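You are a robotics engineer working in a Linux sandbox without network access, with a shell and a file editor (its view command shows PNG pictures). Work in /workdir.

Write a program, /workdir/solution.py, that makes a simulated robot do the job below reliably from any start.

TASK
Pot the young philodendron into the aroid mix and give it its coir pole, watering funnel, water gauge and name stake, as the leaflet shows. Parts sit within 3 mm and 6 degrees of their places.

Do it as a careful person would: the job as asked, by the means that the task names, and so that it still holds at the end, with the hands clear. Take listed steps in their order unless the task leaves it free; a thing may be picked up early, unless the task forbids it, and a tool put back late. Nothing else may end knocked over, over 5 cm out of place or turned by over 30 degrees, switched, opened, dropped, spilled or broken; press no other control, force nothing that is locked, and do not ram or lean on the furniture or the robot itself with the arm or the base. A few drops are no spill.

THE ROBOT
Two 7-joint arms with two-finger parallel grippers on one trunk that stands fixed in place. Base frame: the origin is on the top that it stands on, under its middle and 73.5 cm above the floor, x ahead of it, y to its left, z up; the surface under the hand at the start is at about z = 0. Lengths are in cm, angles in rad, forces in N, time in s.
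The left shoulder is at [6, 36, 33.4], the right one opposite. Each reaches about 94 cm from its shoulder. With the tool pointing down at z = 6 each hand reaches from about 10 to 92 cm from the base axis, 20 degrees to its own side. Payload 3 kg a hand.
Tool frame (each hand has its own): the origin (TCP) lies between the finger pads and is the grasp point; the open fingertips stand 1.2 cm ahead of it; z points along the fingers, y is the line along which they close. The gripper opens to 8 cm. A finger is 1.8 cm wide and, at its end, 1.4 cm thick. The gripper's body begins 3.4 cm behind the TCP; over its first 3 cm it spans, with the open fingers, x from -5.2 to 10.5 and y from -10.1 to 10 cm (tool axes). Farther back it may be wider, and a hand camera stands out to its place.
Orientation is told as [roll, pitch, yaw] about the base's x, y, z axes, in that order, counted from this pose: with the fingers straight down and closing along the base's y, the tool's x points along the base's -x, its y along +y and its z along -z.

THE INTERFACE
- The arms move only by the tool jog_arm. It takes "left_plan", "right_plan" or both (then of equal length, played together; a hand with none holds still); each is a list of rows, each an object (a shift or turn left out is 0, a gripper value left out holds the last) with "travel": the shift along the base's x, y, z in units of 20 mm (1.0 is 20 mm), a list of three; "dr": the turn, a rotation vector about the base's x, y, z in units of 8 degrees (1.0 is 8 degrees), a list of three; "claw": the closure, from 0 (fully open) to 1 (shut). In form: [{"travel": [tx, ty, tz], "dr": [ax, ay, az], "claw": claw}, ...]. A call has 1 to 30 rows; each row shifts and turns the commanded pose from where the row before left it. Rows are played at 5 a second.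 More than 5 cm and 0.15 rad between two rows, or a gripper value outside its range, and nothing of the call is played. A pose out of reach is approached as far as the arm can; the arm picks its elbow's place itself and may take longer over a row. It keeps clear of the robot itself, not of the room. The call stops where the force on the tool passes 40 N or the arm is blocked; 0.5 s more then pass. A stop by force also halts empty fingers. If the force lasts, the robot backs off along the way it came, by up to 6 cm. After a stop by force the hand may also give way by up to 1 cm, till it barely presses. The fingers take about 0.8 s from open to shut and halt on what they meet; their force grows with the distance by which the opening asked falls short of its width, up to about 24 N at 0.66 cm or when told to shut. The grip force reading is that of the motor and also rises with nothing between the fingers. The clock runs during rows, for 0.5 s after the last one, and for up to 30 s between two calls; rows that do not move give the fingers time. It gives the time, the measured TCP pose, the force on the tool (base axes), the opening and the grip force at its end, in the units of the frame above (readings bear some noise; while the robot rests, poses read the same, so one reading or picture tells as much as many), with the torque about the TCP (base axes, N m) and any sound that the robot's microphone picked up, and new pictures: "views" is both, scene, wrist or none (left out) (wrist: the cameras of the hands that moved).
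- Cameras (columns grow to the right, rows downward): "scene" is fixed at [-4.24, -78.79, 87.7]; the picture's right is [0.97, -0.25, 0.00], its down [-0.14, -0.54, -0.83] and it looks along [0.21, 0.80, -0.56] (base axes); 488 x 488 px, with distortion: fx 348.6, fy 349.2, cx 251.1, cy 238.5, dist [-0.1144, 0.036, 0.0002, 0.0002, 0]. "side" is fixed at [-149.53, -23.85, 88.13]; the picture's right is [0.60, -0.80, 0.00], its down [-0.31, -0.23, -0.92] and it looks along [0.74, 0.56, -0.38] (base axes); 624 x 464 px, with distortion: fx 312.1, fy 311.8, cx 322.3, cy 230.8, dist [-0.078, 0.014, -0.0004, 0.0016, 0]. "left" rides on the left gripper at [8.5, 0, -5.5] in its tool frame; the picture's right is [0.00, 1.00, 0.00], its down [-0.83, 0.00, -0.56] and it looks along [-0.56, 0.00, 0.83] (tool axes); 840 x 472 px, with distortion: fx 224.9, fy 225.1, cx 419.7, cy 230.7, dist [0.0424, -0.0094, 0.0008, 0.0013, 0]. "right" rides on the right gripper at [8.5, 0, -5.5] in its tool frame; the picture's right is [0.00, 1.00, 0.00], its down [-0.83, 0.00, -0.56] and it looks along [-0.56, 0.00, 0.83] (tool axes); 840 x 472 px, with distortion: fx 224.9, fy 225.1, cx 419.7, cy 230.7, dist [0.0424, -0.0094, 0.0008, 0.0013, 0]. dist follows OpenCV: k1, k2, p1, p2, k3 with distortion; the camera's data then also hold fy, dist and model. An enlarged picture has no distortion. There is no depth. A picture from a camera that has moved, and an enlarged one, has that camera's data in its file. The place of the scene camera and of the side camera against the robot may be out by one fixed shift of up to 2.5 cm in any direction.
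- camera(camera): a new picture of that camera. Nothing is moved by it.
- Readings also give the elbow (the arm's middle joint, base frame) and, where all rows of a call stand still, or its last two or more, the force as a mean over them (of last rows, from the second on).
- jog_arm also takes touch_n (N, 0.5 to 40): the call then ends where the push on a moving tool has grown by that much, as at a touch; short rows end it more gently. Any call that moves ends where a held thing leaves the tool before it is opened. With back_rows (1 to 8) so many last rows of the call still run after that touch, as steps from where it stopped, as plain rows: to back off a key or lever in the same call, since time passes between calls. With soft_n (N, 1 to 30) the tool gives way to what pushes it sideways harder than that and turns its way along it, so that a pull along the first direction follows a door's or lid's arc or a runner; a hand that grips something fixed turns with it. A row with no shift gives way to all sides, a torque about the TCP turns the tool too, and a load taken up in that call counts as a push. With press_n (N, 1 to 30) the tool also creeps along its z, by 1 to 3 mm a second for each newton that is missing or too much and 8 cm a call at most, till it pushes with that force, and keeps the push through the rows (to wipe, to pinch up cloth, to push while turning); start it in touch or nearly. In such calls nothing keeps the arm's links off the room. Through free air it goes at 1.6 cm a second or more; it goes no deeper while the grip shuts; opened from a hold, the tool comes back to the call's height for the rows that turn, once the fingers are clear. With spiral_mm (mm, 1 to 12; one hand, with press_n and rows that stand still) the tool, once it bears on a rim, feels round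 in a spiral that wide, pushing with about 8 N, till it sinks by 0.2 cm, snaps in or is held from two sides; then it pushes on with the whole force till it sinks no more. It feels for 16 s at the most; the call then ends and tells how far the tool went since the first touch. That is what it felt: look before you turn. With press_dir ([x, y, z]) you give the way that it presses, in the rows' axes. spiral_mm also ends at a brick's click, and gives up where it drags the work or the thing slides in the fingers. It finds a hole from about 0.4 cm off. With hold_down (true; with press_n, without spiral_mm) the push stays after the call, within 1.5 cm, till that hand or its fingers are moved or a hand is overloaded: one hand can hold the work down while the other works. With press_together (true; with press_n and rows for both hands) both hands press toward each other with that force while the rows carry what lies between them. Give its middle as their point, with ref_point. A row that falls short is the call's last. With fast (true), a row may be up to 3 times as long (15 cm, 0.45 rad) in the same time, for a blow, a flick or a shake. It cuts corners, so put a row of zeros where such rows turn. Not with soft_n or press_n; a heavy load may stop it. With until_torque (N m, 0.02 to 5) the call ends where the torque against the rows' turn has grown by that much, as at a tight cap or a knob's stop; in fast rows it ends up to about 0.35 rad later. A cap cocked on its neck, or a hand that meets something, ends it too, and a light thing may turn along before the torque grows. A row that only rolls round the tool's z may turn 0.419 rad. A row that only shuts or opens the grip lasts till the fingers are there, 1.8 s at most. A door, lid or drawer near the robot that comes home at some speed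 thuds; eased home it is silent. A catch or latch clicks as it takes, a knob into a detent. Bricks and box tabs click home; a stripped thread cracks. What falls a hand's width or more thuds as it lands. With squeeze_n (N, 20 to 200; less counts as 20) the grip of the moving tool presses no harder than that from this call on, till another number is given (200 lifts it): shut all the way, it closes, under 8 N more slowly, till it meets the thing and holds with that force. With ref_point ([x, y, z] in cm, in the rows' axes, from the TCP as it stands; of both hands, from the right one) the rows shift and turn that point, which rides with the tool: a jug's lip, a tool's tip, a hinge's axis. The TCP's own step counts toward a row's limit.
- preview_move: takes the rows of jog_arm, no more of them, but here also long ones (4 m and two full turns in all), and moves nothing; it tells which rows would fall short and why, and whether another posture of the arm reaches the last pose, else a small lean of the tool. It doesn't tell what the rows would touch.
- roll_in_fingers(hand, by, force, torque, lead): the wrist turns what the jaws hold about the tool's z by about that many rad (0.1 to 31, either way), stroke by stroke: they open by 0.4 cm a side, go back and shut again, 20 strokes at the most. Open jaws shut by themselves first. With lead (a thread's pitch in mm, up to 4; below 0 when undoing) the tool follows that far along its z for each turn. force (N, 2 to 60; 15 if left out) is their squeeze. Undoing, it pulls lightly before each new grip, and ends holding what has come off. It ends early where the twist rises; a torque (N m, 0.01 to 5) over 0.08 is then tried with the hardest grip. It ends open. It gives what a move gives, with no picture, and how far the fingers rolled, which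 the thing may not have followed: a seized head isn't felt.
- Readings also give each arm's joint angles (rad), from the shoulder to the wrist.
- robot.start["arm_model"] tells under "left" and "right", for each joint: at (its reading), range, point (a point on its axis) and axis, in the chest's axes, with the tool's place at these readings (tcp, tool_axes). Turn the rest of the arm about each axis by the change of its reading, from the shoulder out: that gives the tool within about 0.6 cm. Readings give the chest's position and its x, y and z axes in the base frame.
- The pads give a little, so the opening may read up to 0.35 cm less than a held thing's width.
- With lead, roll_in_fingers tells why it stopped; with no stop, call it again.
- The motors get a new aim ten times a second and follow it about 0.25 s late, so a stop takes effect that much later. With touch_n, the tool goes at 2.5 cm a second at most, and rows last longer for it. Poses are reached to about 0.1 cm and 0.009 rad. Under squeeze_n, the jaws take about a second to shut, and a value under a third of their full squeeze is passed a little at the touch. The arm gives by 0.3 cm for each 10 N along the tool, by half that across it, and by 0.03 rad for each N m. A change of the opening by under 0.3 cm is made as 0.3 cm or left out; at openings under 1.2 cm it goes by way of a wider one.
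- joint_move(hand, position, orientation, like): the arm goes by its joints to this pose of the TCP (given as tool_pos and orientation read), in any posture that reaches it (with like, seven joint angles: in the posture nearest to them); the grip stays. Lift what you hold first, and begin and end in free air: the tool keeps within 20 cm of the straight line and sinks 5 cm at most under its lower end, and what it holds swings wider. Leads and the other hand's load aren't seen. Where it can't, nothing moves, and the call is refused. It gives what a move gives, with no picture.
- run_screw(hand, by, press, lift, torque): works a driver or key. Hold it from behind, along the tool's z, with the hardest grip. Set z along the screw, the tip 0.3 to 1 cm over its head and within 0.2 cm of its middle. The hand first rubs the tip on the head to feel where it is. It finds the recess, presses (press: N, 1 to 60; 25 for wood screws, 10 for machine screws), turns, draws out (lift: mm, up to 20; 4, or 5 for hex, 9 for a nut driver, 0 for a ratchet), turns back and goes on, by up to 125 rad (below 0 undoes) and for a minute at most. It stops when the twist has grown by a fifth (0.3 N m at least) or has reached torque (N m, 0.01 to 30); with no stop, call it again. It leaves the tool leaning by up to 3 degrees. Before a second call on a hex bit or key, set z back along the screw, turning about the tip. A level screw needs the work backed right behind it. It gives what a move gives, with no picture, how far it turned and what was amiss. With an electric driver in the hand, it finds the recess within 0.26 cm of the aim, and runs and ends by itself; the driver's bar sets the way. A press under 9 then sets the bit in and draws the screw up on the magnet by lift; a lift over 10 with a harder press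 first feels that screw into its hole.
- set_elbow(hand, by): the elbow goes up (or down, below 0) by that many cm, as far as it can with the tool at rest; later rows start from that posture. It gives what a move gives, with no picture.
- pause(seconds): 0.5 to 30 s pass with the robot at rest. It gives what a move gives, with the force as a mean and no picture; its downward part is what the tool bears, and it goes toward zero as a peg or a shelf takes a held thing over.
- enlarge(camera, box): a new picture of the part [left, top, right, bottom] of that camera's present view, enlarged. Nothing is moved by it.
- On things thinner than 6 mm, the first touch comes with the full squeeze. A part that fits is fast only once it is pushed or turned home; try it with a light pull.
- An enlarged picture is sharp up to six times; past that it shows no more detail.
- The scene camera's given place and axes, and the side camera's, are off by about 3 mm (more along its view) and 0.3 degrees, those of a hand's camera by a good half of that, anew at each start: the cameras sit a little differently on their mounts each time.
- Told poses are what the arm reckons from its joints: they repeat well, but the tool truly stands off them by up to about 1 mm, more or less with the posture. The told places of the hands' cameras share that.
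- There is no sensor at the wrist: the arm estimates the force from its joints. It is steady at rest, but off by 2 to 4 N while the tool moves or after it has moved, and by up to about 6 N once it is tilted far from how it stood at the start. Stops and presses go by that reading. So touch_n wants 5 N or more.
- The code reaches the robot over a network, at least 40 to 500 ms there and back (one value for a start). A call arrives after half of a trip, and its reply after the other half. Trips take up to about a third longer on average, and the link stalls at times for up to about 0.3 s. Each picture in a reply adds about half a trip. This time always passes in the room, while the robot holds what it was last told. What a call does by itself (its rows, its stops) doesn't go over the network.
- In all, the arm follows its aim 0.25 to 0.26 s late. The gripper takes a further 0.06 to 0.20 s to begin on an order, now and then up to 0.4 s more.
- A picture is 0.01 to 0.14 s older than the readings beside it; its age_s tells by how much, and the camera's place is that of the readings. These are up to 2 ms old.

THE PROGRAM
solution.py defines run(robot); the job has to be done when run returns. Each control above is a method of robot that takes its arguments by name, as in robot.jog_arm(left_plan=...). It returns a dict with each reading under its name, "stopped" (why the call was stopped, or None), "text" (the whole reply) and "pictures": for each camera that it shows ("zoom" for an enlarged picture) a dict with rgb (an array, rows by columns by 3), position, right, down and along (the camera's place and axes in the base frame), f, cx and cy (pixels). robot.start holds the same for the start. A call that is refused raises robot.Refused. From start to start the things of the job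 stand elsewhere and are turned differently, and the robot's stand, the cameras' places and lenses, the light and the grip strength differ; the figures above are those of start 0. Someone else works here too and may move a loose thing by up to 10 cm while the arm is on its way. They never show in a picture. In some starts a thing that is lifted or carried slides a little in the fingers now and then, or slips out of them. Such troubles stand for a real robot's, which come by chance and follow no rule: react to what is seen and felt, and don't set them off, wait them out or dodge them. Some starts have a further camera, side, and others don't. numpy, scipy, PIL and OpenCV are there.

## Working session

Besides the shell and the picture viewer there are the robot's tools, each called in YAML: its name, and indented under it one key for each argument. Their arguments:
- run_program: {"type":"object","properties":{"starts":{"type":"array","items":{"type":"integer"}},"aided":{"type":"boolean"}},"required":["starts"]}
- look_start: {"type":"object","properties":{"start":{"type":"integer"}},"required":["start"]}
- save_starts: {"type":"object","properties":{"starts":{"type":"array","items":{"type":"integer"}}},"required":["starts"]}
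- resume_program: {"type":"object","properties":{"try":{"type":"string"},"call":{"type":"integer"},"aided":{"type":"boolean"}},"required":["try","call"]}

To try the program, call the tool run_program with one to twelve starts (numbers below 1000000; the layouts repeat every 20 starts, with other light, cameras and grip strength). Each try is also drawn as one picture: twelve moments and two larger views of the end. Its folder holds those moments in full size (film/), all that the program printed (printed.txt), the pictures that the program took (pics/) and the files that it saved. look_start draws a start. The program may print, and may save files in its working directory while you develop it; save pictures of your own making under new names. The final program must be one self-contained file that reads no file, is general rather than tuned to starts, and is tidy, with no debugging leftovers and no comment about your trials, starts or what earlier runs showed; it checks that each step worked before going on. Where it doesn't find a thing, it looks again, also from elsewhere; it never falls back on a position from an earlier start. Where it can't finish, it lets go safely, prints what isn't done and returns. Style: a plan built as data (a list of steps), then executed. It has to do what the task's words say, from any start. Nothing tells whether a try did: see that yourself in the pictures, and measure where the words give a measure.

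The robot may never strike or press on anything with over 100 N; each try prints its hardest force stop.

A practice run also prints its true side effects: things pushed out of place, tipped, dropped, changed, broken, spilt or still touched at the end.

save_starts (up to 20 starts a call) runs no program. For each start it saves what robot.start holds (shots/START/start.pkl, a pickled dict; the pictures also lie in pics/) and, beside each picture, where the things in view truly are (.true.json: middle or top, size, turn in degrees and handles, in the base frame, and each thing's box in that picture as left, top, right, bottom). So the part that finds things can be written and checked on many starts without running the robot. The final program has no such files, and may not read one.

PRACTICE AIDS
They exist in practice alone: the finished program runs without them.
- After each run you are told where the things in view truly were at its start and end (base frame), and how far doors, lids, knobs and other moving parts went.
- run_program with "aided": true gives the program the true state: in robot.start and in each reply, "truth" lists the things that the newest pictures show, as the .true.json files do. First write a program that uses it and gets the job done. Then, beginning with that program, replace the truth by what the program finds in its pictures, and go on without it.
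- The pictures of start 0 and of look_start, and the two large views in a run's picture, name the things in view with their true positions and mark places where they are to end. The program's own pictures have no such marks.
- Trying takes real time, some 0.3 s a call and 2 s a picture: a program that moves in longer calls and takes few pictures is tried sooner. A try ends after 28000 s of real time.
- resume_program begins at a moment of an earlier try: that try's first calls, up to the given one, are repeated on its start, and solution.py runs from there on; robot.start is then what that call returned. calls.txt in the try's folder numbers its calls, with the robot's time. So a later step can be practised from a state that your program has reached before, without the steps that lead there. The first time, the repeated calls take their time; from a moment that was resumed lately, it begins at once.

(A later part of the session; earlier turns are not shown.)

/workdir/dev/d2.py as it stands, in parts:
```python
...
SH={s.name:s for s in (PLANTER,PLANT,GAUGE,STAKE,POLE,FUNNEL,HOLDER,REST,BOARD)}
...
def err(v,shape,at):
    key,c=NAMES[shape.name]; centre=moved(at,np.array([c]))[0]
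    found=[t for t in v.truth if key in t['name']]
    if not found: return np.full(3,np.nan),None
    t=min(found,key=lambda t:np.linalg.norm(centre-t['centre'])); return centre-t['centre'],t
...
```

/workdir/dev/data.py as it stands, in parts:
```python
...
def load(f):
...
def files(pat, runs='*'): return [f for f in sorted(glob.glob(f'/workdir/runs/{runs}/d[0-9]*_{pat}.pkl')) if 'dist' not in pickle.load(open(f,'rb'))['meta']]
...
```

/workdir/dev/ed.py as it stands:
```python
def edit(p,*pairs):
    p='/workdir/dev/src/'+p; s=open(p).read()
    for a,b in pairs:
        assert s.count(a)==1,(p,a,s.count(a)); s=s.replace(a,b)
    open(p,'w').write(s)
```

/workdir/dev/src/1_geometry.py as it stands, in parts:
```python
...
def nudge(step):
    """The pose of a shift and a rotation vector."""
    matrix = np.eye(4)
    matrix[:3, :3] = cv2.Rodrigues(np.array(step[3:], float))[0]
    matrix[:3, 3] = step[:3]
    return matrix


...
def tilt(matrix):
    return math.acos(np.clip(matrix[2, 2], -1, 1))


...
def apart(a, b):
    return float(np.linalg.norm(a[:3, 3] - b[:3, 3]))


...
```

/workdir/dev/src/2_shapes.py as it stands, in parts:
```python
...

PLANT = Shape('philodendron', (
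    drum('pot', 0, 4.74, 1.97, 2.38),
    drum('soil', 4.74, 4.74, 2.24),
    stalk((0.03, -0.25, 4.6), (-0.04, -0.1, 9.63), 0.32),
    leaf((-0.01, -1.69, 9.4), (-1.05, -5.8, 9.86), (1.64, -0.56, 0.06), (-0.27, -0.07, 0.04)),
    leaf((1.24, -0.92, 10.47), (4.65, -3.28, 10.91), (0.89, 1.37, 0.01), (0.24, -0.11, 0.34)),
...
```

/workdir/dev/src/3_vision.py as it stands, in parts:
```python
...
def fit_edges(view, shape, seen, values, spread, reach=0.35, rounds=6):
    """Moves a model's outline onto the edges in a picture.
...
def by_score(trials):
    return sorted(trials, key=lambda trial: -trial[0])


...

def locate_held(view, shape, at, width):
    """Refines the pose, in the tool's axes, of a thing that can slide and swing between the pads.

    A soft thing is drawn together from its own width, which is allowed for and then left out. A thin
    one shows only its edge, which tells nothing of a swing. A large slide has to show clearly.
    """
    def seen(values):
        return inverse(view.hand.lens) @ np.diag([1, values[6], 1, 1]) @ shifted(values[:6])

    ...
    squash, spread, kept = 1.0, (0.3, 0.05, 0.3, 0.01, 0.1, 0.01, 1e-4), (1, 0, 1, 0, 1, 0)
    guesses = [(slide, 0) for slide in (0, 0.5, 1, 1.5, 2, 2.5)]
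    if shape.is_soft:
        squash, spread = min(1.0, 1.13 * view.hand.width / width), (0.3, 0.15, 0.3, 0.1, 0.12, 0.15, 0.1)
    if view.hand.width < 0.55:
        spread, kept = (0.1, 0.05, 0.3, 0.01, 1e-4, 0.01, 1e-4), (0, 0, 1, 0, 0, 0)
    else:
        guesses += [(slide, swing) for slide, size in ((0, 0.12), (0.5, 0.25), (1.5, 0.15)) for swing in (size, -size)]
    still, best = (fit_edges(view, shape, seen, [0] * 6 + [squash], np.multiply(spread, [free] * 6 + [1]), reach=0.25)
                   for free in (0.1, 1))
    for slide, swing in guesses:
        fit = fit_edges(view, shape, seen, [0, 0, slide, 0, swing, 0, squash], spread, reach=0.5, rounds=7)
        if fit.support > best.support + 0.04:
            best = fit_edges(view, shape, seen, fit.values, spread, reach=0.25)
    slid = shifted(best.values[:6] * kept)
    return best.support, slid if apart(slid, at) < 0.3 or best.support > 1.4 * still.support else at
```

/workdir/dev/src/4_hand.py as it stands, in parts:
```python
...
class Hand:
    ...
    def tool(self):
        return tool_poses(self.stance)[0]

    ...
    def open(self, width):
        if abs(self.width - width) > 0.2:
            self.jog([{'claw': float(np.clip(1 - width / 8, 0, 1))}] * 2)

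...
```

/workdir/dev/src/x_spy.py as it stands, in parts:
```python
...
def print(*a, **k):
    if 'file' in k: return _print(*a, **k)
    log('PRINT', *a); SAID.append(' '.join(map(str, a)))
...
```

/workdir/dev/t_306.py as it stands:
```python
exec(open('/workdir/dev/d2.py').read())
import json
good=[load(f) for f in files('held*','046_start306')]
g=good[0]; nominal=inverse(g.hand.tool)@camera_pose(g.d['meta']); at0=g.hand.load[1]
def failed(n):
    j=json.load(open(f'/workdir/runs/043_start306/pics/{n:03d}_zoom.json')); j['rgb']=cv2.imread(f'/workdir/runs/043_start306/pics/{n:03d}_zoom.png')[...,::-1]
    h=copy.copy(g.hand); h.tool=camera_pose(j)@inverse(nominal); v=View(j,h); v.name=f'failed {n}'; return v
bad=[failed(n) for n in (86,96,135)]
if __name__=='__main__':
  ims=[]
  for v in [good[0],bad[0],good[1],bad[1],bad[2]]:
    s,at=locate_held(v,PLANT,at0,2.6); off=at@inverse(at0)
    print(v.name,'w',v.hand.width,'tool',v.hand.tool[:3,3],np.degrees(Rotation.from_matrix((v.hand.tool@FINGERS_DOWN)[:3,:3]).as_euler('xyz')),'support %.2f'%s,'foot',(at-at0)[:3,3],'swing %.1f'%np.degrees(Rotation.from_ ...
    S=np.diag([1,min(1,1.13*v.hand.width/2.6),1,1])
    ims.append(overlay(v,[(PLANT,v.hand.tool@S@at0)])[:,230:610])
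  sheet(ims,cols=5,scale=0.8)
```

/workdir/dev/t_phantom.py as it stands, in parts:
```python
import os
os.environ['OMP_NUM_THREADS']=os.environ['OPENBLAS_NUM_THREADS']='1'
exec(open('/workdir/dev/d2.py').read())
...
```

View /workdir/view/a.png

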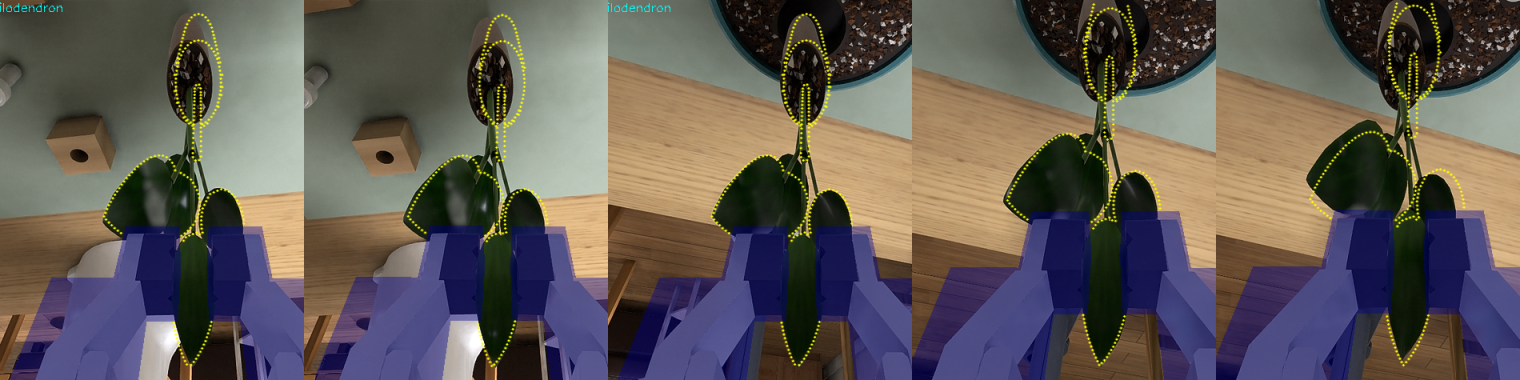

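```bash
cd /workdir && grep -h "LOWER" runs/03[2-9]*/log.txt runs/04*/log.txt | awk '{g=$6; if (g<-0.2) n[$4" "g]++; t++} END{print t; for(k in n) print k, n[k]}' | sort | tr '\n' ';'; echo; python - <<'E'
exec(open('dev/ed.py').read())
edit('3_vision.py',
("""    still, best = (fit_edges(view, shape, seen, [0] * 6 + [squash], np.multiply(spread, [free] * 6 + [1]), reach=0.25)
                   for free in (0.1, 1))
    for slide, swing in guesses:
        fit = fit_edges(view, shape, seen, [0, 0, slide, 0, swing, 0, squash], spread, reach=0.5, rounds=7)
""","""    stiff = spread * np.where((*kept, 0), 0.1, 1)
    still = by_score([(fit.support, fit) for fit in (fit_edges(view, shape, seen, [0] * 6 + [squash], stiff, reach)
                                                     for reach in (0.25, 0.5, 0.8))])[0][1]
    best = fit_edges(view, shape, seen, still.values, spread, reach=0.25)
    for slide, swing in guesses:
        fit = fit_edges(view, shape, seen, still.values + (0, 0, slide, 0, swing, 0, 0), spread, reach=0.5, rounds=7)
"""),
("""    return best.support, slid if apart(slid, at) < 0.3 or best.support > 1.4 * still.support else at""",
"""    is_clear = apart(slid, at) < 0.3 or best.support > 1.4 * still.support
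    return (best.support, slid) if is_clear else (still.support, at)"""))
E
cat > dev/t_held2.py <<'E'
import os
os.environ['OMP_NUM_THREADS']=os.environ['OPENBLAS_NUM_THREADS']='1'
__name__='x'
exec(open('/workdir/dev/t_306.py').read()); cv2.setNumThreads(1)
new=locate_held; src=open('/workdir/dev/src/old/v43/3_vision.py').read(); exec(src[src.index('def locate_held'):]); old=locate_held
f_=dict(old=old,new=new)[sys.argv[1]]; rng=np.random.default_rng(0)
def shake(at): return nudge(rng.normal(0,(.06,.06,.06,.008,.008,.01)))@at
for v in bad[:2]:
    out=[f_(v,PLANT,shake(at0),2.6) for _ in range(12)]; print(v.name,'gross',sum(apart(a,at0)>.8 and s>.3 for s,a in out),'/12 support %.2f'%np.median([s for s,a in out]))
import random; t0=time.time()
for name,n in (('philodendron',110),('gauge',45),('stake',35),('pole',60),('funnel',35)):
    fs=files('held_'+name,'03[2-9]_*')+files('held_'+name,'04[0-6]_*'); random.Random(1).shuffle(fs); E=[]
    for f in fs[:n]:
        v=load(f); 
        if not v.hand.load or not v.truth: continue
        shape=SH[v.hand.load[0]]; at=v.hand.load[1]; w=2.6 if shape is PLANT else 1
        if shape is PLANT and tilt(v.hand.tool@at)>.3: continue
        e0=err(v,shape,v.hand.tool@at)[0]
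        if np.isnan(e0).any(): continue
        s,a=f_(v,shape,shake(at) if shape is PLANT else at,w); a=a if s>.3 else at
        E.append((np.linalg.norm(e0),np.linalg.norm(err(v,shape,v.hand.tool@a)[0]),s,v.name))
    e=np.array([x[:3] for x in E]); print(name,len(e),'before >.5:',(e[:,0]>.5).sum(),'after >.5:',(e[:,1]>.5).sum(),'>.3:',(e[:,1]>.3).sum(),'median %.3f support med %.2f p10 %.2f'%(np.median(e[:,1]),np.median(e[:,2]),np.percentile(e[:,2],10)),[(round(x[0],1),round(x[1],1),x[3][:17]) for x in E if x[1]>.5][:4],flush=True)
print('%.0fs'%(time.time()-t0))
E
python dev/t_held2.py old > /tmp/h0.txt 2>&1 & python dev/t_held2.py new > /tmp/h1.txt 2>&1; wait; sed 's/np.float64//g' /tmp/h0.txt /tmp/h1.txt | cut -c1-260
```

```text
560;funnel -0.21 1;funnel -0.58 1;funnel -0.64 1;funnel -0.67 2;gauge -0.23 1;philodendron -0.31 1;philodendron -0.49 1;stake -0.48 1;
failed 86 gross 4 /12 support 0.33
failed 96 gross 0 /12 support 0.34
philodendron 90 before >.5: 1 after >.5: 1 >.3: 5 median 0.131 support med 0.42 p10 0.31 [((0.6), (0.6), '033_start12/d020_')]
gauge 45 before >.5: 1 after >.5: 0 >.3: 0 median 0.088 support med 0.75 p10 0.59 []
stake 35 before >.5: 3 after >.5: 2 >.3: 4 median 0.130 support med 0.69 p10 0.63 [((0.5), (0.5), '040_start17/d039_'), ((0.5), (0.5), '035_start7/d036_h')]
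pole 60 before >.5: 0 after >.5: 0 >.3: 0 median 0.081 support med 0.60 p10 0.55 []
funnel 35 before >.5: 1 after >.5: 1 >.3: 1 median 0.099 support med 0.80 p10 0.77 [((2.4), (2.4), '035_start7/d096_h')]
141s
failed 86 gross 0 /12 support 0.42
failed 96 gross 0 /12 support 0.43
philodendron 90 before >.5: 1 after >.5: 1 >.3: 7 median 0.148 support med 0.42 p10 0.36 [((0.6), (0.6), '033_start12/d020_')]
gauge 45 before >.5: 1 after >.5: 0 >.3: 0 median 0.083 support med 0.75 p10 0.59 []
stake 35 before >.5: 3 after >.5: 2 >.3: 3 median 0.126 support med 0.69 p10 0.58 [((0.5), (0.5), '040_start17/d039_'), ((0.5), (0.5), '035_start7/d036_h')]
pole 60 before >.5: 0 after >.5: 0 >.3: 0 median 0.081 support med 0.60 p10 0.55 []
funnel 35 before >.5: 1 after >.5: 1 >.3: 1 median 0.100 support med 0.80 p10 0.77 [((2.4), (2.4), '035_start7/d096_h')]
150s
```

```bash
cd /workdir && ls dev/src && cmp solution.py dev/final_v43.py && echo same && wc -l dev/src/[1-7]_*.py && cat dev/build.sh
```

```text
1_geometry.py
2_shapes.py
3_vision.py
4_hand.py
5_bench.py
6_scout.py
7_job.py
old
x_cfg.py
x_drop.py
x_exp.py
x_spy.py
same
   97 dev/src/1_geometry.py
  245 dev/src/2_shapes.py
  352 dev/src/3_vision.py
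  280 dev/src/4_hand.py
  348 dev/src/5_bench.py
  240 dev/src/6_scout.py
  212 dev/src/7_job.py
 1774 total
#!/bin/bash
cd /workdir/dev/src
if [ "$1" = final ]; then cat [1-9]_*.py > /workdir/solution.py; else cat [1-9]_*.py x_spy.py "$@" > /workdir/solution.py; fi
python -m py_compile /workdir/solution.py && wc -l /workdir/solution.py
```

```bash
cd /workdir && cat dev/src/4_hand.py
```

```text
# ---------------------------------------------------------------- the arms

class Arm:
    """Kinematics of one arm, for judging stances before going there."""

    LEAST_WRIST_BEND = 0.2

    def __init__(self, model, chest):
        self.rest = np.array(model['at'])
        self.limits = np.array(model['range'])
        self.limits[5, 0] = max(self.limits[5, 0], self.LEAST_WRIST_BEND)
        self.points = moved(chest, np.array(model['point']))
        self.axes = np.array(model['axis']) @ chest[:3, :3].T
        tool = np.eye(4)
        tool[:3, :3] = np.array(model['tool_axes']).T
        tool[:3, 3] = model['tcp']
        self.tool = chest @ tool
        roll_sense = -np.sign(self.axes[6] @ self.tool[:3, 2])
        self.middle_yaw = roll_sense * self.limits[6].mean()

    def stances(self, poses, lean=0.0):
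        """The stances of tool poses, each with the yaw that the wrist can take."""
        angles = Rotation.from_matrix((poses @ FINGERS_DOWN)[:, :3, :3]).as_euler('xyz')
        out = poses[:, :3, 3] - self.points[0]
        angles[:, 2] = wrapped(angles[:, 2], np.arctan2(out[:, 1], out[:, 0]) + self.middle_yaw + lean)
        return np.c_[poses[:, :3, 3], angles]

    def stance(self, tool, near):
        """The stance of a tool pose, with the wrist the same way round as in another stance."""
        stance = self.stances(tool[None])[0]
        stance[5] = wrapped(stance[5], near[5])
        return stance

    def chain(self, joints):
        frame = np.tile(np.eye(4), (len(joints), 1, 1))
        points, axes = [], []
        for point, axis, turn in zip(self.points, self.axes, (joints - self.rest).T):
            points.append(frame[:, :3, :3] @ point + frame[:, :3, 3])
            axes.append(frame[:, :3, :3] @ axis)
            step = np.tile(np.eye(4), (len(joints), 1, 1))
            step[:, :3, :3] = Rotation.from_rotvec(np.outer(turn, axis)).as_matrix()
            step[:, :3, 3] = point - step[:, :3, :3] @ point
            frame = frame @ step
        return np.stack(points, 1), np.stack(axes, 1), frame @ self.tool

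    def solve(self, stances):
        """The joints' places at each stance, and the least room left to a joint's limit."""
        first = self.stances(self.tool[None])
        joints = np.tile(self.rest, (len(stances), 1))
        ease = np.array([1, 1, 1, 0, 1, 0, 0]) * 0.3
        for share in np.minimum(1, np.arange(1, 19) / 10):
            goal = tool_poses(first + share * (stances - first))
            points, axes, tool = self.chain(joints)
            turn = Rotation.from_matrix(goal[:, :3, :3] @ tool[:, :3, :3].swapaxes(1, 2)).as_rotvec()
            error = np.c_[(goal - tool)[:, :3, 3] / 30, turn]
            jacobian = np.concatenate([np.cross(axes, tool[:, None, :3, 3] - points) / 30, axes], 2)
            pull = (self.rest - joints) * ease
            wanted = error - np.einsum('nj,nji->ni', pull, jacobian)
            normal = jacobian.swapaxes(1, 2) @ jacobian + 1e-3 * np.eye(6)
            joints = joints + pull + (jacobian @ np.linalg.solve(normal, wanted[..., None]))[..., 0]
        room = np.minimum(joints - self.limits[:, 0], self.limits[:, 1] - joints).min(1)
        return points, np.where(np.linalg.norm(error, axis=1) < 0.02, room, -1.0)


def hand_boxes(opening):
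    """The gripper as boxes in the tool's frame: fingers first."""
    boxes = []
    for side in (-1, 1):
        for inner, outer, back, front in ((0, 1.4, -0.5, 1.2), (0.9, 3.0, -3.4, -0.5)):
            low, high = sorted(side * (opening / 2 + y) for y in (inner, outer))
            boxes.append(((-0.9, low, back), (0.9, high, front)))
    return boxes + [((-2.1, -10.2, -10.3), (2.1, 10.2, -3.4)), ((-5.2, -1.6, -8.3), (-2.1, 1.6, -4.4)),
                    ((6.8, -1.6, -7.8), (10.5, 1.6, -3.8)), ((2.1, -1.2, -12.0), (8.5, 1.2, -7.8)),
                    ((-3.0, -9.5, -14.0), (3.0, 9.5, -12.0))]


def rows_along(path):
    """The rows of jog_arm that lead through some stances."""
    tools = tool_poses(path)
    turns = Rotation.from_matrix(tools[1:, :3, :3] @ tools[:-1, :3, :3].swapaxes(1, 2)).as_rotvec()
    return [{'travel': (shift / 2).tolist(), 'dr': (turn / (8 * DEG)).tolist()}
            for shift, turn in zip(np.diff(path[:, :3], axis=0), turns)]


class Hand:
    """One gripper with its arm and its camera."""

    PAD_FACE = np.array([(0.84, 0, 1.09), (0.84, 0.946, 1.09), (0.84, 0.946, -0.42), (0.84, 0, -0.42)])
    SQUEEZE = 20
    FARTHEST_ACROSS = 42
    OTHER_ARM_RADIUS, MAST_RADIUS = 13, 1

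    def __init__(self, robot, side):
        self.robot, self.side = robot, side
        self.reading = robot.start
        chest = np.eye(4)
        chest[:3, :3] = np.array(robot.start['chest axes']).T
        chest[:3, 3] = robot.start['chest position']
        self.arm = Arm(robot.start['arm_model'][side], chest)
        self.yaw = self.arm.stances(self.arm.tool[None])[0, 5]
        self.outward = 1 if side == 'left' else -1
        self.wide = robot.start['pictures'].get(side) or robot.camera(camera=side)['pictures'][side]
        self.lens = inverse(self.tool) @ camera_pose(self.wide)
        self.calibrated = False
        self.board_colour = np.log((120, 125, 105))
        self.load = self.as_taken = self.grasp = None
        self.shunned = []

    @property
    def stance(self):
        stance = np.r_[self.reading[self.side + '_tool_pos'], self.reading[self.side + '_orientation']]
        stance[5] = wrapped(stance[5], self.yaw)
        return stance

    @property
    def tool(self):
        return tool_poses(self.stance)[0]

    @property
    def width(self):
        return self.reading[self.side + '_gripper_width']

    @property
    def is_empty(self):
        return self.width < 0.2

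    def balls(self, stances, opening):
        """Centres and radii of balls that cover hand and forearm, and the room in the joints and to the robot."""
        tools = tool_poses(stances)
        skin = np.concatenate([lattice(low, high, 1.7) for low, high in hand_boxes(opening)])
        flange = np.array([(0, 0, z) for z in (-16.0, -19.0, -22.0)])
        joints, room = self.arm.solve(stances)
        links = [tools[:, :3, 3] - 20.7 * tools[:, :3, 2], joints[:, 5], joints[:, 3]]
        wrist = [links[0] + t * (links[1] - links[0]) for t in (0.5, 1)]
        forearm = [links[1] + t * (links[2] - links[1]) for t in np.linspace(0.1, 1, 8)]
        centres = np.concatenate([moved(tools, np.r_[skin, flange]), np.stack(wrist + forearm, 1)], 1)
        radii = np.r_[np.where(skin[:, 2] < -3, 0.1, 0), np.full(3, 5.2), np.full(10, 7.0)]
        gaps = [self.FARTHEST_ACROSS + self.outward * centres[..., 1],
                np.linalg.norm(centres[..., :2] - self.arm.points[0, :2] * (1, -1), axis=2) - self.OTHER_ARM_RADIUS,
                np.linalg.norm(centres[..., :2], axis=2) - self.MAST_RADIUS]
        for stance in self.shunned:
            room[(np.abs(stances - stance) < (5, 5, 99, 0.4, 0.4, 0.4)).all(1)] = -1
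        return centres, radii, np.minimum(room, (np.min(gaps, 0) - radii).min(1) / 20)

    def can_follow(self, stances):
        """Whether the arm could go through some stances, from where it is."""
        corners = np.array([self.stance, *stances])
        turns = np.abs(np.diff(corners[:, 3:], axis=0)).sum(1)
        counts = 1 + (turns / max(0.15, turns.sum() / (29 - len(stances)))).astype(int)
        path = [np.linspace(a, b, count, endpoint=False) for a, b, count in zip(corners, corners[1:], counts)]
        reply = self.robot.preview_move(**{self.side + '_plan': rows_along(np.vstack([*path, corners[-1]]))})
        return 'fall short' not in reply['text']

    def unwind(self, goal):
        """Rises as far as the arm can, and goes by its joints to a stance in the posture that it began with."""
        self.glide(raised(self.stance, 20))
        try:
            self.reading = self.robot.joint_move(hand=self.side, position=goal[:3].tolist(),
                                                 orientation=goal[3:].tolist(), like=self.arm.rest.tolist())
        except self.robot.Refused as reason:
            raise Trouble(f'the {self.side} arm cannot unwind: {reason}') from reason
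        self.yaw = goal[5]

    def jog(self, rows, **options):
        self.reading = self.robot.jog_arm(**{self.side + '_plan': rows}, **options)
        self.yaw = self.stance[5]
        self.check_load()
        return self.reading['stopped']

    def glide(self, goal, pace=None, **options):
        """A straight move that starts and ends softly; gives the reason if it was stopped."""
        pace = pace or (2.2 if self.load else 3.2)
        start = self.stance
        change = goal - start
        count = max(np.linalg.norm(change[:3]) / pace, np.abs(change[3:]).sum() / 0.11)
        shares = np.minimum(1.0, 0.4 * np.arange(1, math.ceil(count) + 3))
        shares = np.cumsum(np.r_[0, np.minimum(shares, shares[::-1])]) if count > 1 else np.arange(2)
        path = start + np.outer(shares / shares[-1], change)
        rows = rows_along(path)
        for first in range(0, len(rows), 30):
            self.yaw = path[min(first + 15, len(rows)), 5]
            stopped = self.jog(rows[first:first + 30], **options)
            if stopped:
                return stopped
        return 'it fell short of its goal' if gulf(goal, self.stance) > 0.8 else None

    def move(self, goal, pace=None, **options):
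        """A straight move that has to arrive; a goal that it is kept from is shunned for the rest of the step."""
        stopped = gulf(goal, self.stance) > 0.03 and self.glide(goal, pace, **options)
        if stopped:
            self.shunned.append(goal)
            raise Trouble(f'the {self.side} hand was stopped: {stopped}')

    def stir(self, radius=0.14, sink=0.25):
        """Two small circles while sinking a little, which ease a load past the edge of its hole."""
        turn = np.linspace(0, 2 * math.tau, 17)
        circles = np.c_[radius * np.cos(turn), radius * np.sin(turn), -sink * np.minimum(1, turn / 8)]
        steps = np.diff([(0, 0, 0), *circles, (0, 0, -sink)], axis=0)
        self.jog([{'travel': (step / 2).tolist()} for step in steps], touch_n=12)

    def settle(self):
        """Waits till arm and fingers are at rest."""
        width = math.inf
        while abs(self.width - width) > 0.15:
            width = self.width
            self.reading = self.robot.pause(seconds=0.5)
            self.check_load()

    def open(self, width):
        if abs(self.width - width) > 0.2:
            self.jog([{'claw': float(np.clip(1 - width / 8, 0, 1))}] * 2)

    def grip(self, thing, grasp):
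        """Shuts the fingers on a thing, which they bring to their middle."""
        at = inverse(self.tool) @ thing.at
        self.jog([{'claw': 1.0}] * 4, squeeze_n=self.SQUEEZE)
        at[1, 3] -= moved(at, np.array([grasp.grip.point]))[0, 1]
        self.as_taken = pose(yaw=-grasp.grip.twist * DEG) @ at
        self.load, self.grasp = Thing(thing.shape, self.as_taken), grasp
        self.check_load()

    def release(self):
        opening = self.grasp.grip.release
        self.load = self.grasp = None
        self.open(opening)

    def loads(self):
        return [Thing(self.load.shape, self.tool @ self.load.at)] if self.load else []

    def check_load(self):
        if self.load and (self.is_empty or 'left the tool' in (self.reading['stopped'] or '')):
            self.load = None
            raise Trouble('it is not in the fingers')

    def see_load(self):
        """Looks how the load now sits between the fingers, and gives how far it has slid down."""
        view = self.look(self.loads()[0].points)
        support, at = locate_held(view, self.load.shape, self.load.at, self.grasp.grip.width)
        if support > 0.3:
            self.load.at = at if apart(at, self.as_taken) > self.load.shape.blur else self.as_taken
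        return Thing(self.load.shape, self.tool @ self.as_taken).middle[2] - self.loads()[0].middle[2]

    def frame(self, points):
        """The box in the camera's picture that takes in some points given in the tool's axes."""
        seen = moved(inverse(self.lens), points)
        flat = seen[:, :2] / np.maximum(seen[:, 2:], 0.5)
        out = np.minimum((flat ** 2).sum(1, keepdims=True), 5)
        k1, k2 = self.wide.get('dist', (0, 0))[:2]
        size = np.array(self.wide['rgb'].shape[1::-1])
        pixels = flat * (1 + k1 * out + k2 * out ** 2) * self.wide['f'] + (self.wide['cx'], self.wide['cy'])
        low, high = np.clip(pixels.min(0), 0, size) - 10, np.clip(pixels.max(0), 0, size) + 10
        half = np.maximum((high - low) / 2, (70, 40))
        half = np.minimum(np.maximum(half, half[::-1] * (1.3, 0.56)), size * (0.36, 0.5))
        middle = np.clip((low + high) / 2, half, size - half)
        return [int(value) for value in (*(middle - half), *(middle + half))]

    def look(self, points):
        """A picture, taken at rest and enlarged on some points."""
        self.settle()
        box = self.frame(moved(inverse(self.tool), points))
        return View(self.robot.enlarge(camera=self.side, box=box)['pictures']['zoom'], self)

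    def calibrate(self):
        """Finds how the camera truly sits by the edges of the finger pads."""
        self.open(6.0)
        face = self.PAD_FACE + (0, self.width / 2, 0)
        pads = Shape('pads', [Piece('pad', face * (1, side, 1), None) for side in (-1, 1)])
        view = self.look(moved(self.tool, pads.points * 1.1))
        view.hidden[:] = 0
        for side in (-1, 1):
            bumps = lattice((0.8, -0.4, -1), (0.9, 0.4, 1.6), 9) + (0, side * self.width / 2, 0)
            fill(view.hidden, view.pixels(moved(inverse(self.lens), bumps)), 1)
        fits = [fit_edges(view, pads, lambda values: inverse(self.lens @ nudge(values)), (*guess, 0, 0, 0),
                          [0.2] * 3 + [0.003] * 3, reach=0.4)
                for guess in itertools.product((0, -0.35, 0.35), repeat=3)]
        best = max(fits, key=lambda fit: fit.support)
        if best.support > 0.72:
            self.lens, self.calibrated = self.lens @ nudge(best.values), True
```

```bash
cd /workdir && sed -n 1,330p dev/src/7_job.py
```

```text
# ---------------------------------------------------------------- doing the steps

class Job:
    """Carries out the steps of the plan and checks each of them."""

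    TRIES = 16
    OVER = 3.2
    MOST_SLIDE = 1.4
    LEAST_LOOKING_PITCH = -20 * DEG

    def __init__(self, robot):
        self.scout = Scout(robot)
        self.bench = self.scout.bench
        self.way_back = None

    def is_done(self, step):
        return step.part in self.bench.fitted and self.bench.fitted[step.part].misfit() < 1

    def do(self, step):
        for hand in self.scout.hands:
            hand.shunned.clear()
        for _ in range(self.TRIES):
            if self.is_done(step):
                return
            if step.base not in self.bench.fitted:
                raise Hopeless(f'the {step.base} is not in its place')
            seat = Seat(self.bench.fitted[step.base], step.offset, step.depth)
            try:
                askew = self.bench.fitted.get(step.part)
                things = [askew] if askew else self.scout.find(step.shape)
                move = self.bench.next_move(self.scout.hands, things, seat)
                if move:
                    self.carry(move, step.part)
                else:
                    self.shove(things)
            except Trouble as trouble:
                print(f'{step.part}: {trouble}')
                with contextlib.suppress(Trouble):
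                    self.recover(step, seat)
        if not self.is_done(step):
            raise Hopeless(f'the {step.part} could not be fitted')

    def recover(self, step, seat):
        """After a failed try: frees the hands and, if it happened at the planter, looks how that stands."""
        near = any(math.dist(hand.stance[:2], seat.at[:2, 3]) < 9 for hand in self.scout.hands)
        self.let_go()
        self.scout.stations.rotate(-1)
        if near:
            self.scout.review([self.bench.fitted.setdefault(step.part, Thing(step.shape, seat.at, seat))])

    def shove(self, things):
        """Pushes one of some things, which no hand can take where they are, into the open."""
        for thing in things:
            push = not thing.is_sunk and self.bench.shove(self.scout.hands, thing)
            if push:
                hand, start, end = push
                hand.open(0)
                self.scout.travel(hand, raised(start, HOVER))
                hand.move(start, 1.0, touch_n=8)
                hand.glide(end, 1.0, touch_n=10)
                hand.move(hand.stance + (start - end) / gulf(start, end))
                hand.move(raised(hand.stance, HOVER), 1.0)
                thing.at = pose(*(end - start)[:3] / 2) @ thing.at
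                return
        raise Trouble('no hand can take it there')

    def carry(self, move, name):
        thing, hand, grasp, seat = move
        self.approach(hand, grasp, seat)
        self.take(hand, thing, grasp)
        self.put(hand, seat, grasp.place)
        part = Thing(thing.shape, hand.tool @ hand.load.at, seat)
        hand.release()
        hand.move(way_out(hand.stance, thing, seat), 1.0)
        if seat.base not in self.bench.fitted.values():
            self.bench.loose.append(part)
            return
        self.bench.fitted[name] = part
        if not self.scout.sight(hand, part, doubt(0.3, 0.1, 0.03, 0.075)):
            raise Trouble('it does not show in its place')
        if self.bench.fitted[name].misfit() < 1 and part.shape.is_round:
            part.at = seat.at

    def approach(self, hand, grasp, seat):
        """Brings a hand near a thing and makes sure that its arm can do the whole move from there."""
        if not hand.calibrated and not any(hand.calibrated for _ in self.scout.overviews([hand])):
            print(f'The {hand.side} camera is used as it is said to sit.')
        self.scout.travel(hand, backed(grasp.pick, HOVER))
        hand.open(grasp.grip.opening)
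        taking = [[grasp.pick, raised(grasp.pick, HOVER)]]
        putting = (route + [grasp.place, backed(grasp.place, HOVER)]
                   for route in self.bench.routes(hand, raised(grasp.place, seat.depth + self.OVER)))
        for stance, ways in ((grasp.pick, taking), (grasp.place, putting)):
            if not any(map(hand.can_follow, ways)):
                hand.shunned.append(stance)
                raise Trouble(f'the {hand.side} arm would fall short')

    def take(self, hand, thing, grasp):
        """Comes to a thing along the fingers, looking on the way, grips it and lifts it."""
        for back in (HOVER / 2, 0) if thing.fallen else (HOVER / 2, 0, 0):
            if not self.scout.sight(hand, thing):
                raise Trouble('it is no longer where it was')
            pick = hand.arm.stance(thing.at @ grasp.hold, grasp.pick)
            if gulf(pick, grasp.pick) > 1.5:
                raise Trouble('it has been moved')
            if hand.glide(backed(pick, back), 1.0, touch_n=8) and gulf(pick, hand.stance) > 0.4:
                hand.shunned.append(pick)
                raise Trouble('something is in the way of the fingers')
        if thing not in self.bench.fitted.values():
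            self.way_back = thing.seat or self.bench.on_top(thing.at), pick
        self.bench.remove(thing)
        hand.grip(thing, grasp)
        hand.move(raised(hand.stance, 3.5), 1.0)
        if hand.see_load() > self.MOST_SLIDE:
            raise Trouble('it has slid to the fingertips')

    def put(self, hand, seat, near):
        """Carries the load over a seat, looks at both and lowers it home; near is about the stance for that."""
        def home():
            goal = seat.at
            if hand.load.shape.is_round:
                goal = goal @ pose(yaw=heading(inverse(goal) @ tool_poses(near)[0] @ hand.load.at))
            return hand.arm.stance(goal @ inverse(hand.load.at), near)

        spots = np.mgrid[-0.6:0.61:0.03, -0.6:0.61:0.03].reshape(2, -1).T
        chance = (1 + (spots ** 2).sum(1) / 0.2 ** 2) ** -2
        aside = 3.5 * (seat.base.shape is POLE) * np.array([math.cos(near[5]), math.sin(near[5]), 0, 0, 0, 0])
        for _ in range(4):
            outlook = raised(home(), seat.depth + self.OVER) + aside
            if seat.depth:
                outlook[4] = max(outlook[4], self.LEAST_LOOKING_PITCH)
            self.scout.travel(hand, outlook)
            if seat.depth and not self.scout.sight(hand, seat.base):
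                raise Trouble(f'the {seat.base.shape.name} is not where it was')
            hand.see_load()
            hand.move(raised(home(), seat.depth + self.OVER), 1.0)
            for _ in range(4):
                gap = self.lower(hand, home() + np.r_[spots[chance.argmax()], 0, 0, 0, 0], seat.depth)
                if gap < max(0.7, 0.4 * seat.depth):
                    return
                if abs(gap - seat.depth) > 0.6:
                    break
                missed = (hand.loads()[0].at - seat.at)[:2, 3]
                chance *= 1 - 0.85 * np.exp(-0.5 * ((spots - missed) ** 2).sum(1) / 0.14 ** 2)
            hand.move(raised(hand.stance, self.OVER), 0.8)
        raise Trouble('it does not go home')

    @staticmethod
    def lower(hand, home, depth):
        """Lowers the load till it bears, and gives how far that is short of home."""
        hand.move(raised(home, depth + 0.6), 1.0)
        hand.settle()
        hand.move(raised(home, depth + 0.6))
        hand.glide(raised(hand.stance, -depth - 1.3), 0.18, touch_n=6)
        gap = hand.stance[2] - home[2]
        if gap > 0.25:
            on_edge = depth > 0 and abs(gap - depth) < 0.5
            if on_edge:
                hand.stir()
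            hand.glide(raised(hand.stance, -gap - 0.6), 0.18, touch_n=6 if on_edge else 9)
        return hand.stance[2] - home[2]

    def put_back(self, hand):
        """Takes the load to where it came from, or else down onto what is under it."""
        seat, near = self.way_back
        hand.settle()
        if gulf(hand.stance, raised(near, 2)) < 2:
            hand.glide(near, 0.25, touch_n=6)
            return
        try:
            self.put(hand, seat, near)
        except Trouble:
            if hand.load:
                hand.glide(raised(hand.stance, -hand.stance[2]), 0.4, touch_n=6)

    def let_go(self):
        """Frees the hands, and draws them back if they are among the things."""
        for hand in self.scout.hands:
            if hand.load:
                with contextlib.suppress(Trouble):
                    self.put_back(hand)
            self.bench.loose += hand.loads()
            if hand.grasp:
                hand.release()
            if self.bench.board and self.bench.strain(hand, hand.stance[None], hand.width)[0] > 0:
                hand.glide(backed(hand.stance, HOVER), 1.0, touch_n=12)

    def execute(self, plan):
        self.scout.find_planter()
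        for step in plan:
            self.do(step)
        self.scout.review([self.bench.fitted[step.part] for step in plan])
        for step in plan:
            self.do(step)

    def withdraw(self):
        self.let_go()
        for hand in self.scout.hands:
            self.scout.park(hand)


def run(robot):
    job = Job(robot)
    for stage in (lambda: job.execute(PLAN), job.withdraw):
        try:
            stage()
        except Exception as reason:  # whatever ends the work, the hands still let go
            print(f'Stopped: {reason!r}.')
    undone = [step.part for step in PLAN if not job.is_done(step)]
    print(f'Not fitted: {", ".join(undone)}.' if undone else 'All parts are in their places.')
```

```bash
cd /workdir && grep -n "def locate_held" -A48 dev/src/3_vision.py; diff dev/src/old/v43/3_vision.py dev/src/3_vision.py; grep -n "is_soft\|blur" dev/src/[1-7]_*.py | head -30
```

```text
320:def locate_held(view, shape, at, width):
321-    """Refines the pose, in the tool's axes, of a thing that can slide and swing between the pads.
322-
323-    A soft thing is drawn together from its own width, which is allowed for and then left out. A thin
324-    one shows only its edge, which tells nothing of a swing. A large slide has to show clearly.
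325-    """
326-    def seen(values):
327-        return inverse(view.hand.lens) @ np.diag([1, values[6], 1, 1]) @ shifted(values[:6])
328-
329-    def shifted(values):
330-        return plumb @ nudge(values) @ inverse(plumb) @ at
331-
332-    down = -view.hand.tool[2, :3]
333-    plumb = pose(pitch=math.atan2(down[0], down[2]))
334-    squash, spread, kept = 1.0, (0.3, 0.05, 0.3, 0.01, 0.1, 0.01, 1e-4), (1, 0, 1, 0, 1, 0)
335-    guesses = [(slide, 0) for slide in (0, 0.5, 1, 1.5, 2, 2.5)]
336-    if shape.is_soft:
337-        squash, spread = min(1.0, 1.13 * view.hand.width / width), (0.3, 0.15, 0.3, 0.1, 0.12, 0.15, 0.1)
338-    if view.hand.width < 0.55:
339-        spread, kept = (0.1, 0.05, 0.3, 0.01, 1e-4, 0.01, 1e-4), (0, 0, 1, 0, 0, 0)
340-    else:
341-        guesses += [(slide, swing) for slide, size in ((0, 0.12), (0.5, 0.25), (1.5, 0.15)) for swing in (size, -size)]
342-    stiff = spread * np.where((*kept, 0), 0.1, 1)
343-    still = by_score([(fit.support, fit) for fit in (fit_edges(view, shape, seen, [0] * 6 + [squash], stiff, reach)
344-                                                     for reach in (0.25, 0.5, 0.8))])[0][1]
345-    best = fit_edges(view, shape, seen, still.values, spread, reach=0.25)
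346-    for slide, swing in guesses:
347-        fit = fit_edges(view, shape, seen, still.values + (0, 0, slide, 0, swing, 0, 0), spread, reach=0.5, rounds=7)
348-        if fit.support > best.support + 0.04:
349-            best = fit_edges(view, shape, seen, fit.values, spread, reach=0.25)
350-    slid = shifted(best.values[:6] * kept)
351-    is_clear = apart(slid, at) < 0.3 or best.support > 1.4 * still.support
352-    return (best.support, slid) if is_clear else (still.support, at)
342,343c342,345
<     still, best = (fit_edges(view, shape, seen, [0] * 6 + [squash], np.multiply(spread, [free] * 6 + [1]), reach=0.25)
<                    for free in (0.1, 1))
---
>     stiff = spread * np.where((*kept, 0), 0.1, 1)
>     still = by_score([(fit.support, fit) for fit in (fit_edges(view, shape, seen, [0] * 6 + [squash], stiff, reach)
>                                                      for reach in (0.25, 0.5, 0.8))])[0][1]
>     best = fit_edges(view, shape, seen, still.values, spread, reach=0.25)
345c347
<         fit = fit_edges(view, shape, seen, [0, 0, slide, 0, swing, 0, squash], spread, reach=0.5, rounds=7)
---
>         fit = fit_edges(view, shape, seen, still.values + (0, 0, slide, 0, swing, 0, 0), spread, reach=0.5, rounds=7)
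349c351,352
<     return best.support, slid if apart(slid, at) < 0.3 or best.support > 1.4 * still.support else at
---
>     is_clear = apart(slid, at) < 0.3 or best.support > 1.4 * still.support
>     return (best.support, slid) if is_clear else (still.support, at)
dev/src/2_shapes.py:24:    def __init__(self, name, pieces, mark=None, grips=(), falls=(), rescues=(), rocks=0, blur=0.1,
dev/src/2_shapes.py:25:                 is_round=False, is_soft=False, is_hollow=False):
dev/src/2_shapes.py:26:        self.name, self.pieces, self.mark, self.blur = name, pieces, mark, blur
dev/src/2_shapes.py:28:        self.is_round, self.is_soft, self.is_hollow = is_round, is_soft, is_hollow
dev/src/2_shapes.py:108:), rocks=18, is_soft=True)
dev/src/2_shapes.py:130:), blur=0.35)
dev/src/2_shapes.py:207:        return self.fallen and (self.shape.is_soft or (np.abs(angles - tilt(self.at)) > DEG).all())
dev/src/3_vision.py:300:        may_lean = fallen and (shape.is_soft or np.ptp(floor(moved(at, shape.skin))) > 0)
dev/src/3_vision.py:336:    if shape.is_soft:
dev/src/4_hand.py:242:            self.load.at = at if apart(at, self.as_taken) > self.load.shape.blur else self.as_taken
dev/src/5_bench.py:16:    if thing.shape.is_soft and thing.fallen and tilt(seat.at) < 45 * DEG:
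dev/src/5_bench.py:250:            self.moves(hands, [thing for thing in fallen if not thing.shape.is_soft], [seat]),
```

```bash
cd /workdir && cat dev/L; cat runs/043_start306/printed.txt | head -30; sed -n 1,200p dev/src/x_spy.py | head -90; cat dev/src/x_exp.py; ls runs | tail -15
```

```text
#!/bin/bash
# L run from to [width]
awk -F'[][ ]' -v a=$2 -v b=$3 '$2>=a && $2<=b' /workdir/runs/$1/log.txt | grep -v "confirm" | cut -c1-${4:-170}
philodendron: it is no longer where it was
philodendron: it does not show in its place
Stopped: Hopeless('no philodendron was found').
Not fitted: philodendron, water gauge, name stake, first pole section, second pole section, third pole section, funnel.


# ================================================================ DEV ONLY
import pickle, time, traceback
NAMES = {'planter': ('planter', (0, 0, 5.5)), 'philodendron': ('philodendron', (-0.33, -1.83, 7.6)),
         'water gauge': ('gauge', (0, 0, 3.9)), 'name stake': ('stake', (0, 0, 3.55)),
         'pole section': ('pole', (0, 0, 4.5)), 'funnel': ('funnel', (0, 0, 2.4)), 'board': ('board', (0, 0, 0.9))}
LOG = open('log.txt', 'w')
def log(*a):
    print('[%d p%d]' % (SPY.calls, SPY.n), *a, file=LOG, flush=True)
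np.set_printoptions(precision=2, suppress=True, linewidth=200)


class Spy:
    def __init__(self, robot):
        self.robot = robot; self.start = robot.start; self.Refused = robot.Refused
        self.truth = list(robot.start.get('truth', [])); self.tag = ''; self.n = 0; self.last = robot.start; self.calls = 0
        self.hands = {}
    def __getattr__(self, name):
        def call(**kw):
            out = getattr(self.robot, name)(**kw)
            self.calls += 1
            side = 'left' if 'left_plan' in kw or kw.get('hand') == 'left' else 'right'
            if name in ('jog_arm', 'joint_move'):
                log(name[:3], side[0], len(kw.get(side + '_plan', [])), np.array(out[side + '_tool_pos']), (np.array(out[side + '_orientation']) / DEG).round(1), 'w', out[side + '_gripper_width'], 'F', out[side + '_force'], (out.get('stopped') or '')[:75])
            for line in out['text'].split('\n'):
                if line.startswith('heard'): log('   >>', line[:150])
            if 'left_tool_pos' in out: self.last = out
            if out.get('pictures'):
                self.truth = out.get('truth', [])
                for c, pic in out['pictures'].items():
                    self.n += 1
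                    f = 'd%03d_%s' % (self.n, self.tag)
                    cv2.imwrite(f + '.png', pic['rgb'][..., ::-1])
                    meta = {k: v for k, v in pic.items() if k != 'rgb'}
                    h = self.hands.get(kw.get('camera'))
                    pickle.dump(dict(meta=meta, truth=self.truth, side=kw.get('camera'), box=kw.get('box'),
                                     hand=h and dict(mount=h.lens, correction=np.eye(4), board_colour=h.board_colour, load=h.load and (h.load.shape.name, h.load.at)),
                                     bench=self.bench.board and [(t.shape.name, t.at, t.seat and t.seat.depth, t in self.bench.fitted.values()) for t in self.bench.things() + [self.bench.board] if t],
                                     reading={k: v for k, v in self.last.items() if k not in ('pictures', 'truth', 'arm_model')}), open(f + '.pkl', 'wb'))
            return out
        return call
    def error(self, shape, at):
        if shape.name not in NAMES or not self.truth: return ''
        key, c = NAMES[shape.name]
        centre = moved(at, np.array([c]))[0]
        found = [t for t in self.truth if key in t['name']]
        if not found: return 'no truth'
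        t = min(found, key=lambda t: np.linalg.norm(centre - t['centre']))
        return 'err %s tilt %.1f/%s' % (centre - t['centre'], tilt(at) / DEG, t['tilt']) + ('' if shape.is_round else ' yaw %.1f/%s' % (heading(at) / DEG, t['yaw']))


def wrap(owner, name, before=None, after=None):
    old = getattr(owner, name) if not isinstance(owner, dict) else owner[name]
    def new(*a, **k):
        if before: before(*a, **k)
        t0 = time.process_time()
        out = old(*a, **k)
        if after: after(out, time.process_time() - t0, *a, **k)
        return out
    if isinstance(owner, dict): owner[name] = new
    else: setattr(owner, name, new)


def tag(text): SPY.tag = text
def short(shape): return NAMES.get(shape.name, (shape.name.split()[-1],))[0]
wrap(Scout, '__init__', after=lambda o, t, s, r: (SPY.hands.update({h.side: h for h in s.hands}), setattr(SPY, 'bench', s.bench)))
wrap(Scout, 'look_down', before=lambda s, h, *a: tag('survey_' + h.side))
wrap(Hand, 'calibrate', before=lambda h: tag('pads_' + h.side), after=lambda o, t, h: (tag('survey_' + h.side), log('calibrated', h.calibrated, h.lens[:3, 3])))
wrap(Scout, 'find_planter', after=lambda o, t, s: log('planter', SPY.error(PLANTER, s.bench.planter.at), 'board', SPY.error(BOARD, s.bench.board.at)))
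wrap(Scout, 'take_stock', after=lambda o, t, s, *a: log('stock %.1fs' % t, *['\n      %s %s %s' % (short(x.shape), x.middle, SPY.error(x.shape, x.at)) for x in s.bench.loose]))
wrap(Scout, 'sight', before=lambda s, h, th, *a, **k: tag(('base_' if h.load else 'sight_') + short(th.shape)))
wrap(Scout, 'recognise', after=lambda o, t, s, v, th, *a, **k: log('SIGHT', short(th.shape), o, th.at[:3, 3], SPY.error(th.shape, th.at), 'misfit %.2f' % th.misfit() if th.seat else ''))
wrap(Scout, 'review', before=lambda s, p: log('REVIEW', len(p)))
wrap(globals(), 'confirm', after=lambda o, t, v, sh, *a, **k: log('    confirm', sh.name, '%.2f' % o[0], o[1][:3, 3], 'tilt %.0f' % (tilt(o[1]) / DEG)))
wrap(globals(), 'locate_held', after=lambda o, t, v, sh, at, *a, **k: log('    held fit %.2f' % o[0], 'foot', (o[1] - at)[:3, 3], 'swing %.1f' % (tilt(inverse(at) @ o[1]) / DEG), 'before', SPY.error(sh, v.hand.tool @ at)))
wrap(Hand, 'see_load', before=lambda h, *a, **k: tag('held_' + short(h.load.shape)), after=lambda o, t, h, *a, **k: h.load and log('HELD slid %.2f' % o, SPY.error(h.load.shape, h.tool @ h.load.at)))
wrap(Job, 'lower', after=lambda o, t, h, home, d: log('LOWER', short(h.load.shape), 'gap %.2f' % o, (h.stance - home)[:2]))
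Job.lower = staticmethod(Job.lower)
def _grasp(m):
    o = m.grasp; th = m.thing
    return '%s %s tilt %.0f at %s grip %d %s %s -> %s %s %s' % (m.hand.side, short(th.shape), tilt(th.at) / DEG, th.middle, (th.shape.grips + th.shape.rescues).index(o.grip), o.pick[:3].round(), (o.pick[3:] / DEG).round(), short(m.seat.base.shape) + '%.0f' % (tilt(m.seat.at) / DEG), o.place[:3].round(), (o.place[3:] / DEG).round())
wrap(Bench, 'next_move', after=lambda o, t, *a: log('GRASP %.0fs' % t, o and _grasp(o)))
wrap(Bench, 'shove', after=lambda o, t, b, hs, th: log('SHOVE %.0fs' % t, short(th.shape), th.middle, o and (o[0].side, o[1][:3], (o[1][3:] / DEG).round(), o[2][:3])))
_print = print
def print(*a, **k):
    if 'file' in k: return _print(*a, **k)
    log('PRINT', *a); SAID.append(' '.join(map(str, a)))
SAID = []
_run = run

def execute(self, plan):
    self.scout.find_planter()
    self.do(plan[0])
Job.execute = execute

_init = Hand.__init__
def init(self, robot, side):
    raw = [v for v in vars(robot).values() if hasattr(v, 'jog_arm')][0]
    if side not in robot.start['pictures']: robot.start['pictures'][side] = raw.camera(camera=side)['pictures'][side]
    _init(self, robot, side)
Hand.__init__ = init
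043_start304
043_start305
043_start306
043_start307
043_start308
043_start309
043_start310
043_start311
043_start312
043_start313
043_start314
043_start315
044_start306
045_start306
046_start306
```

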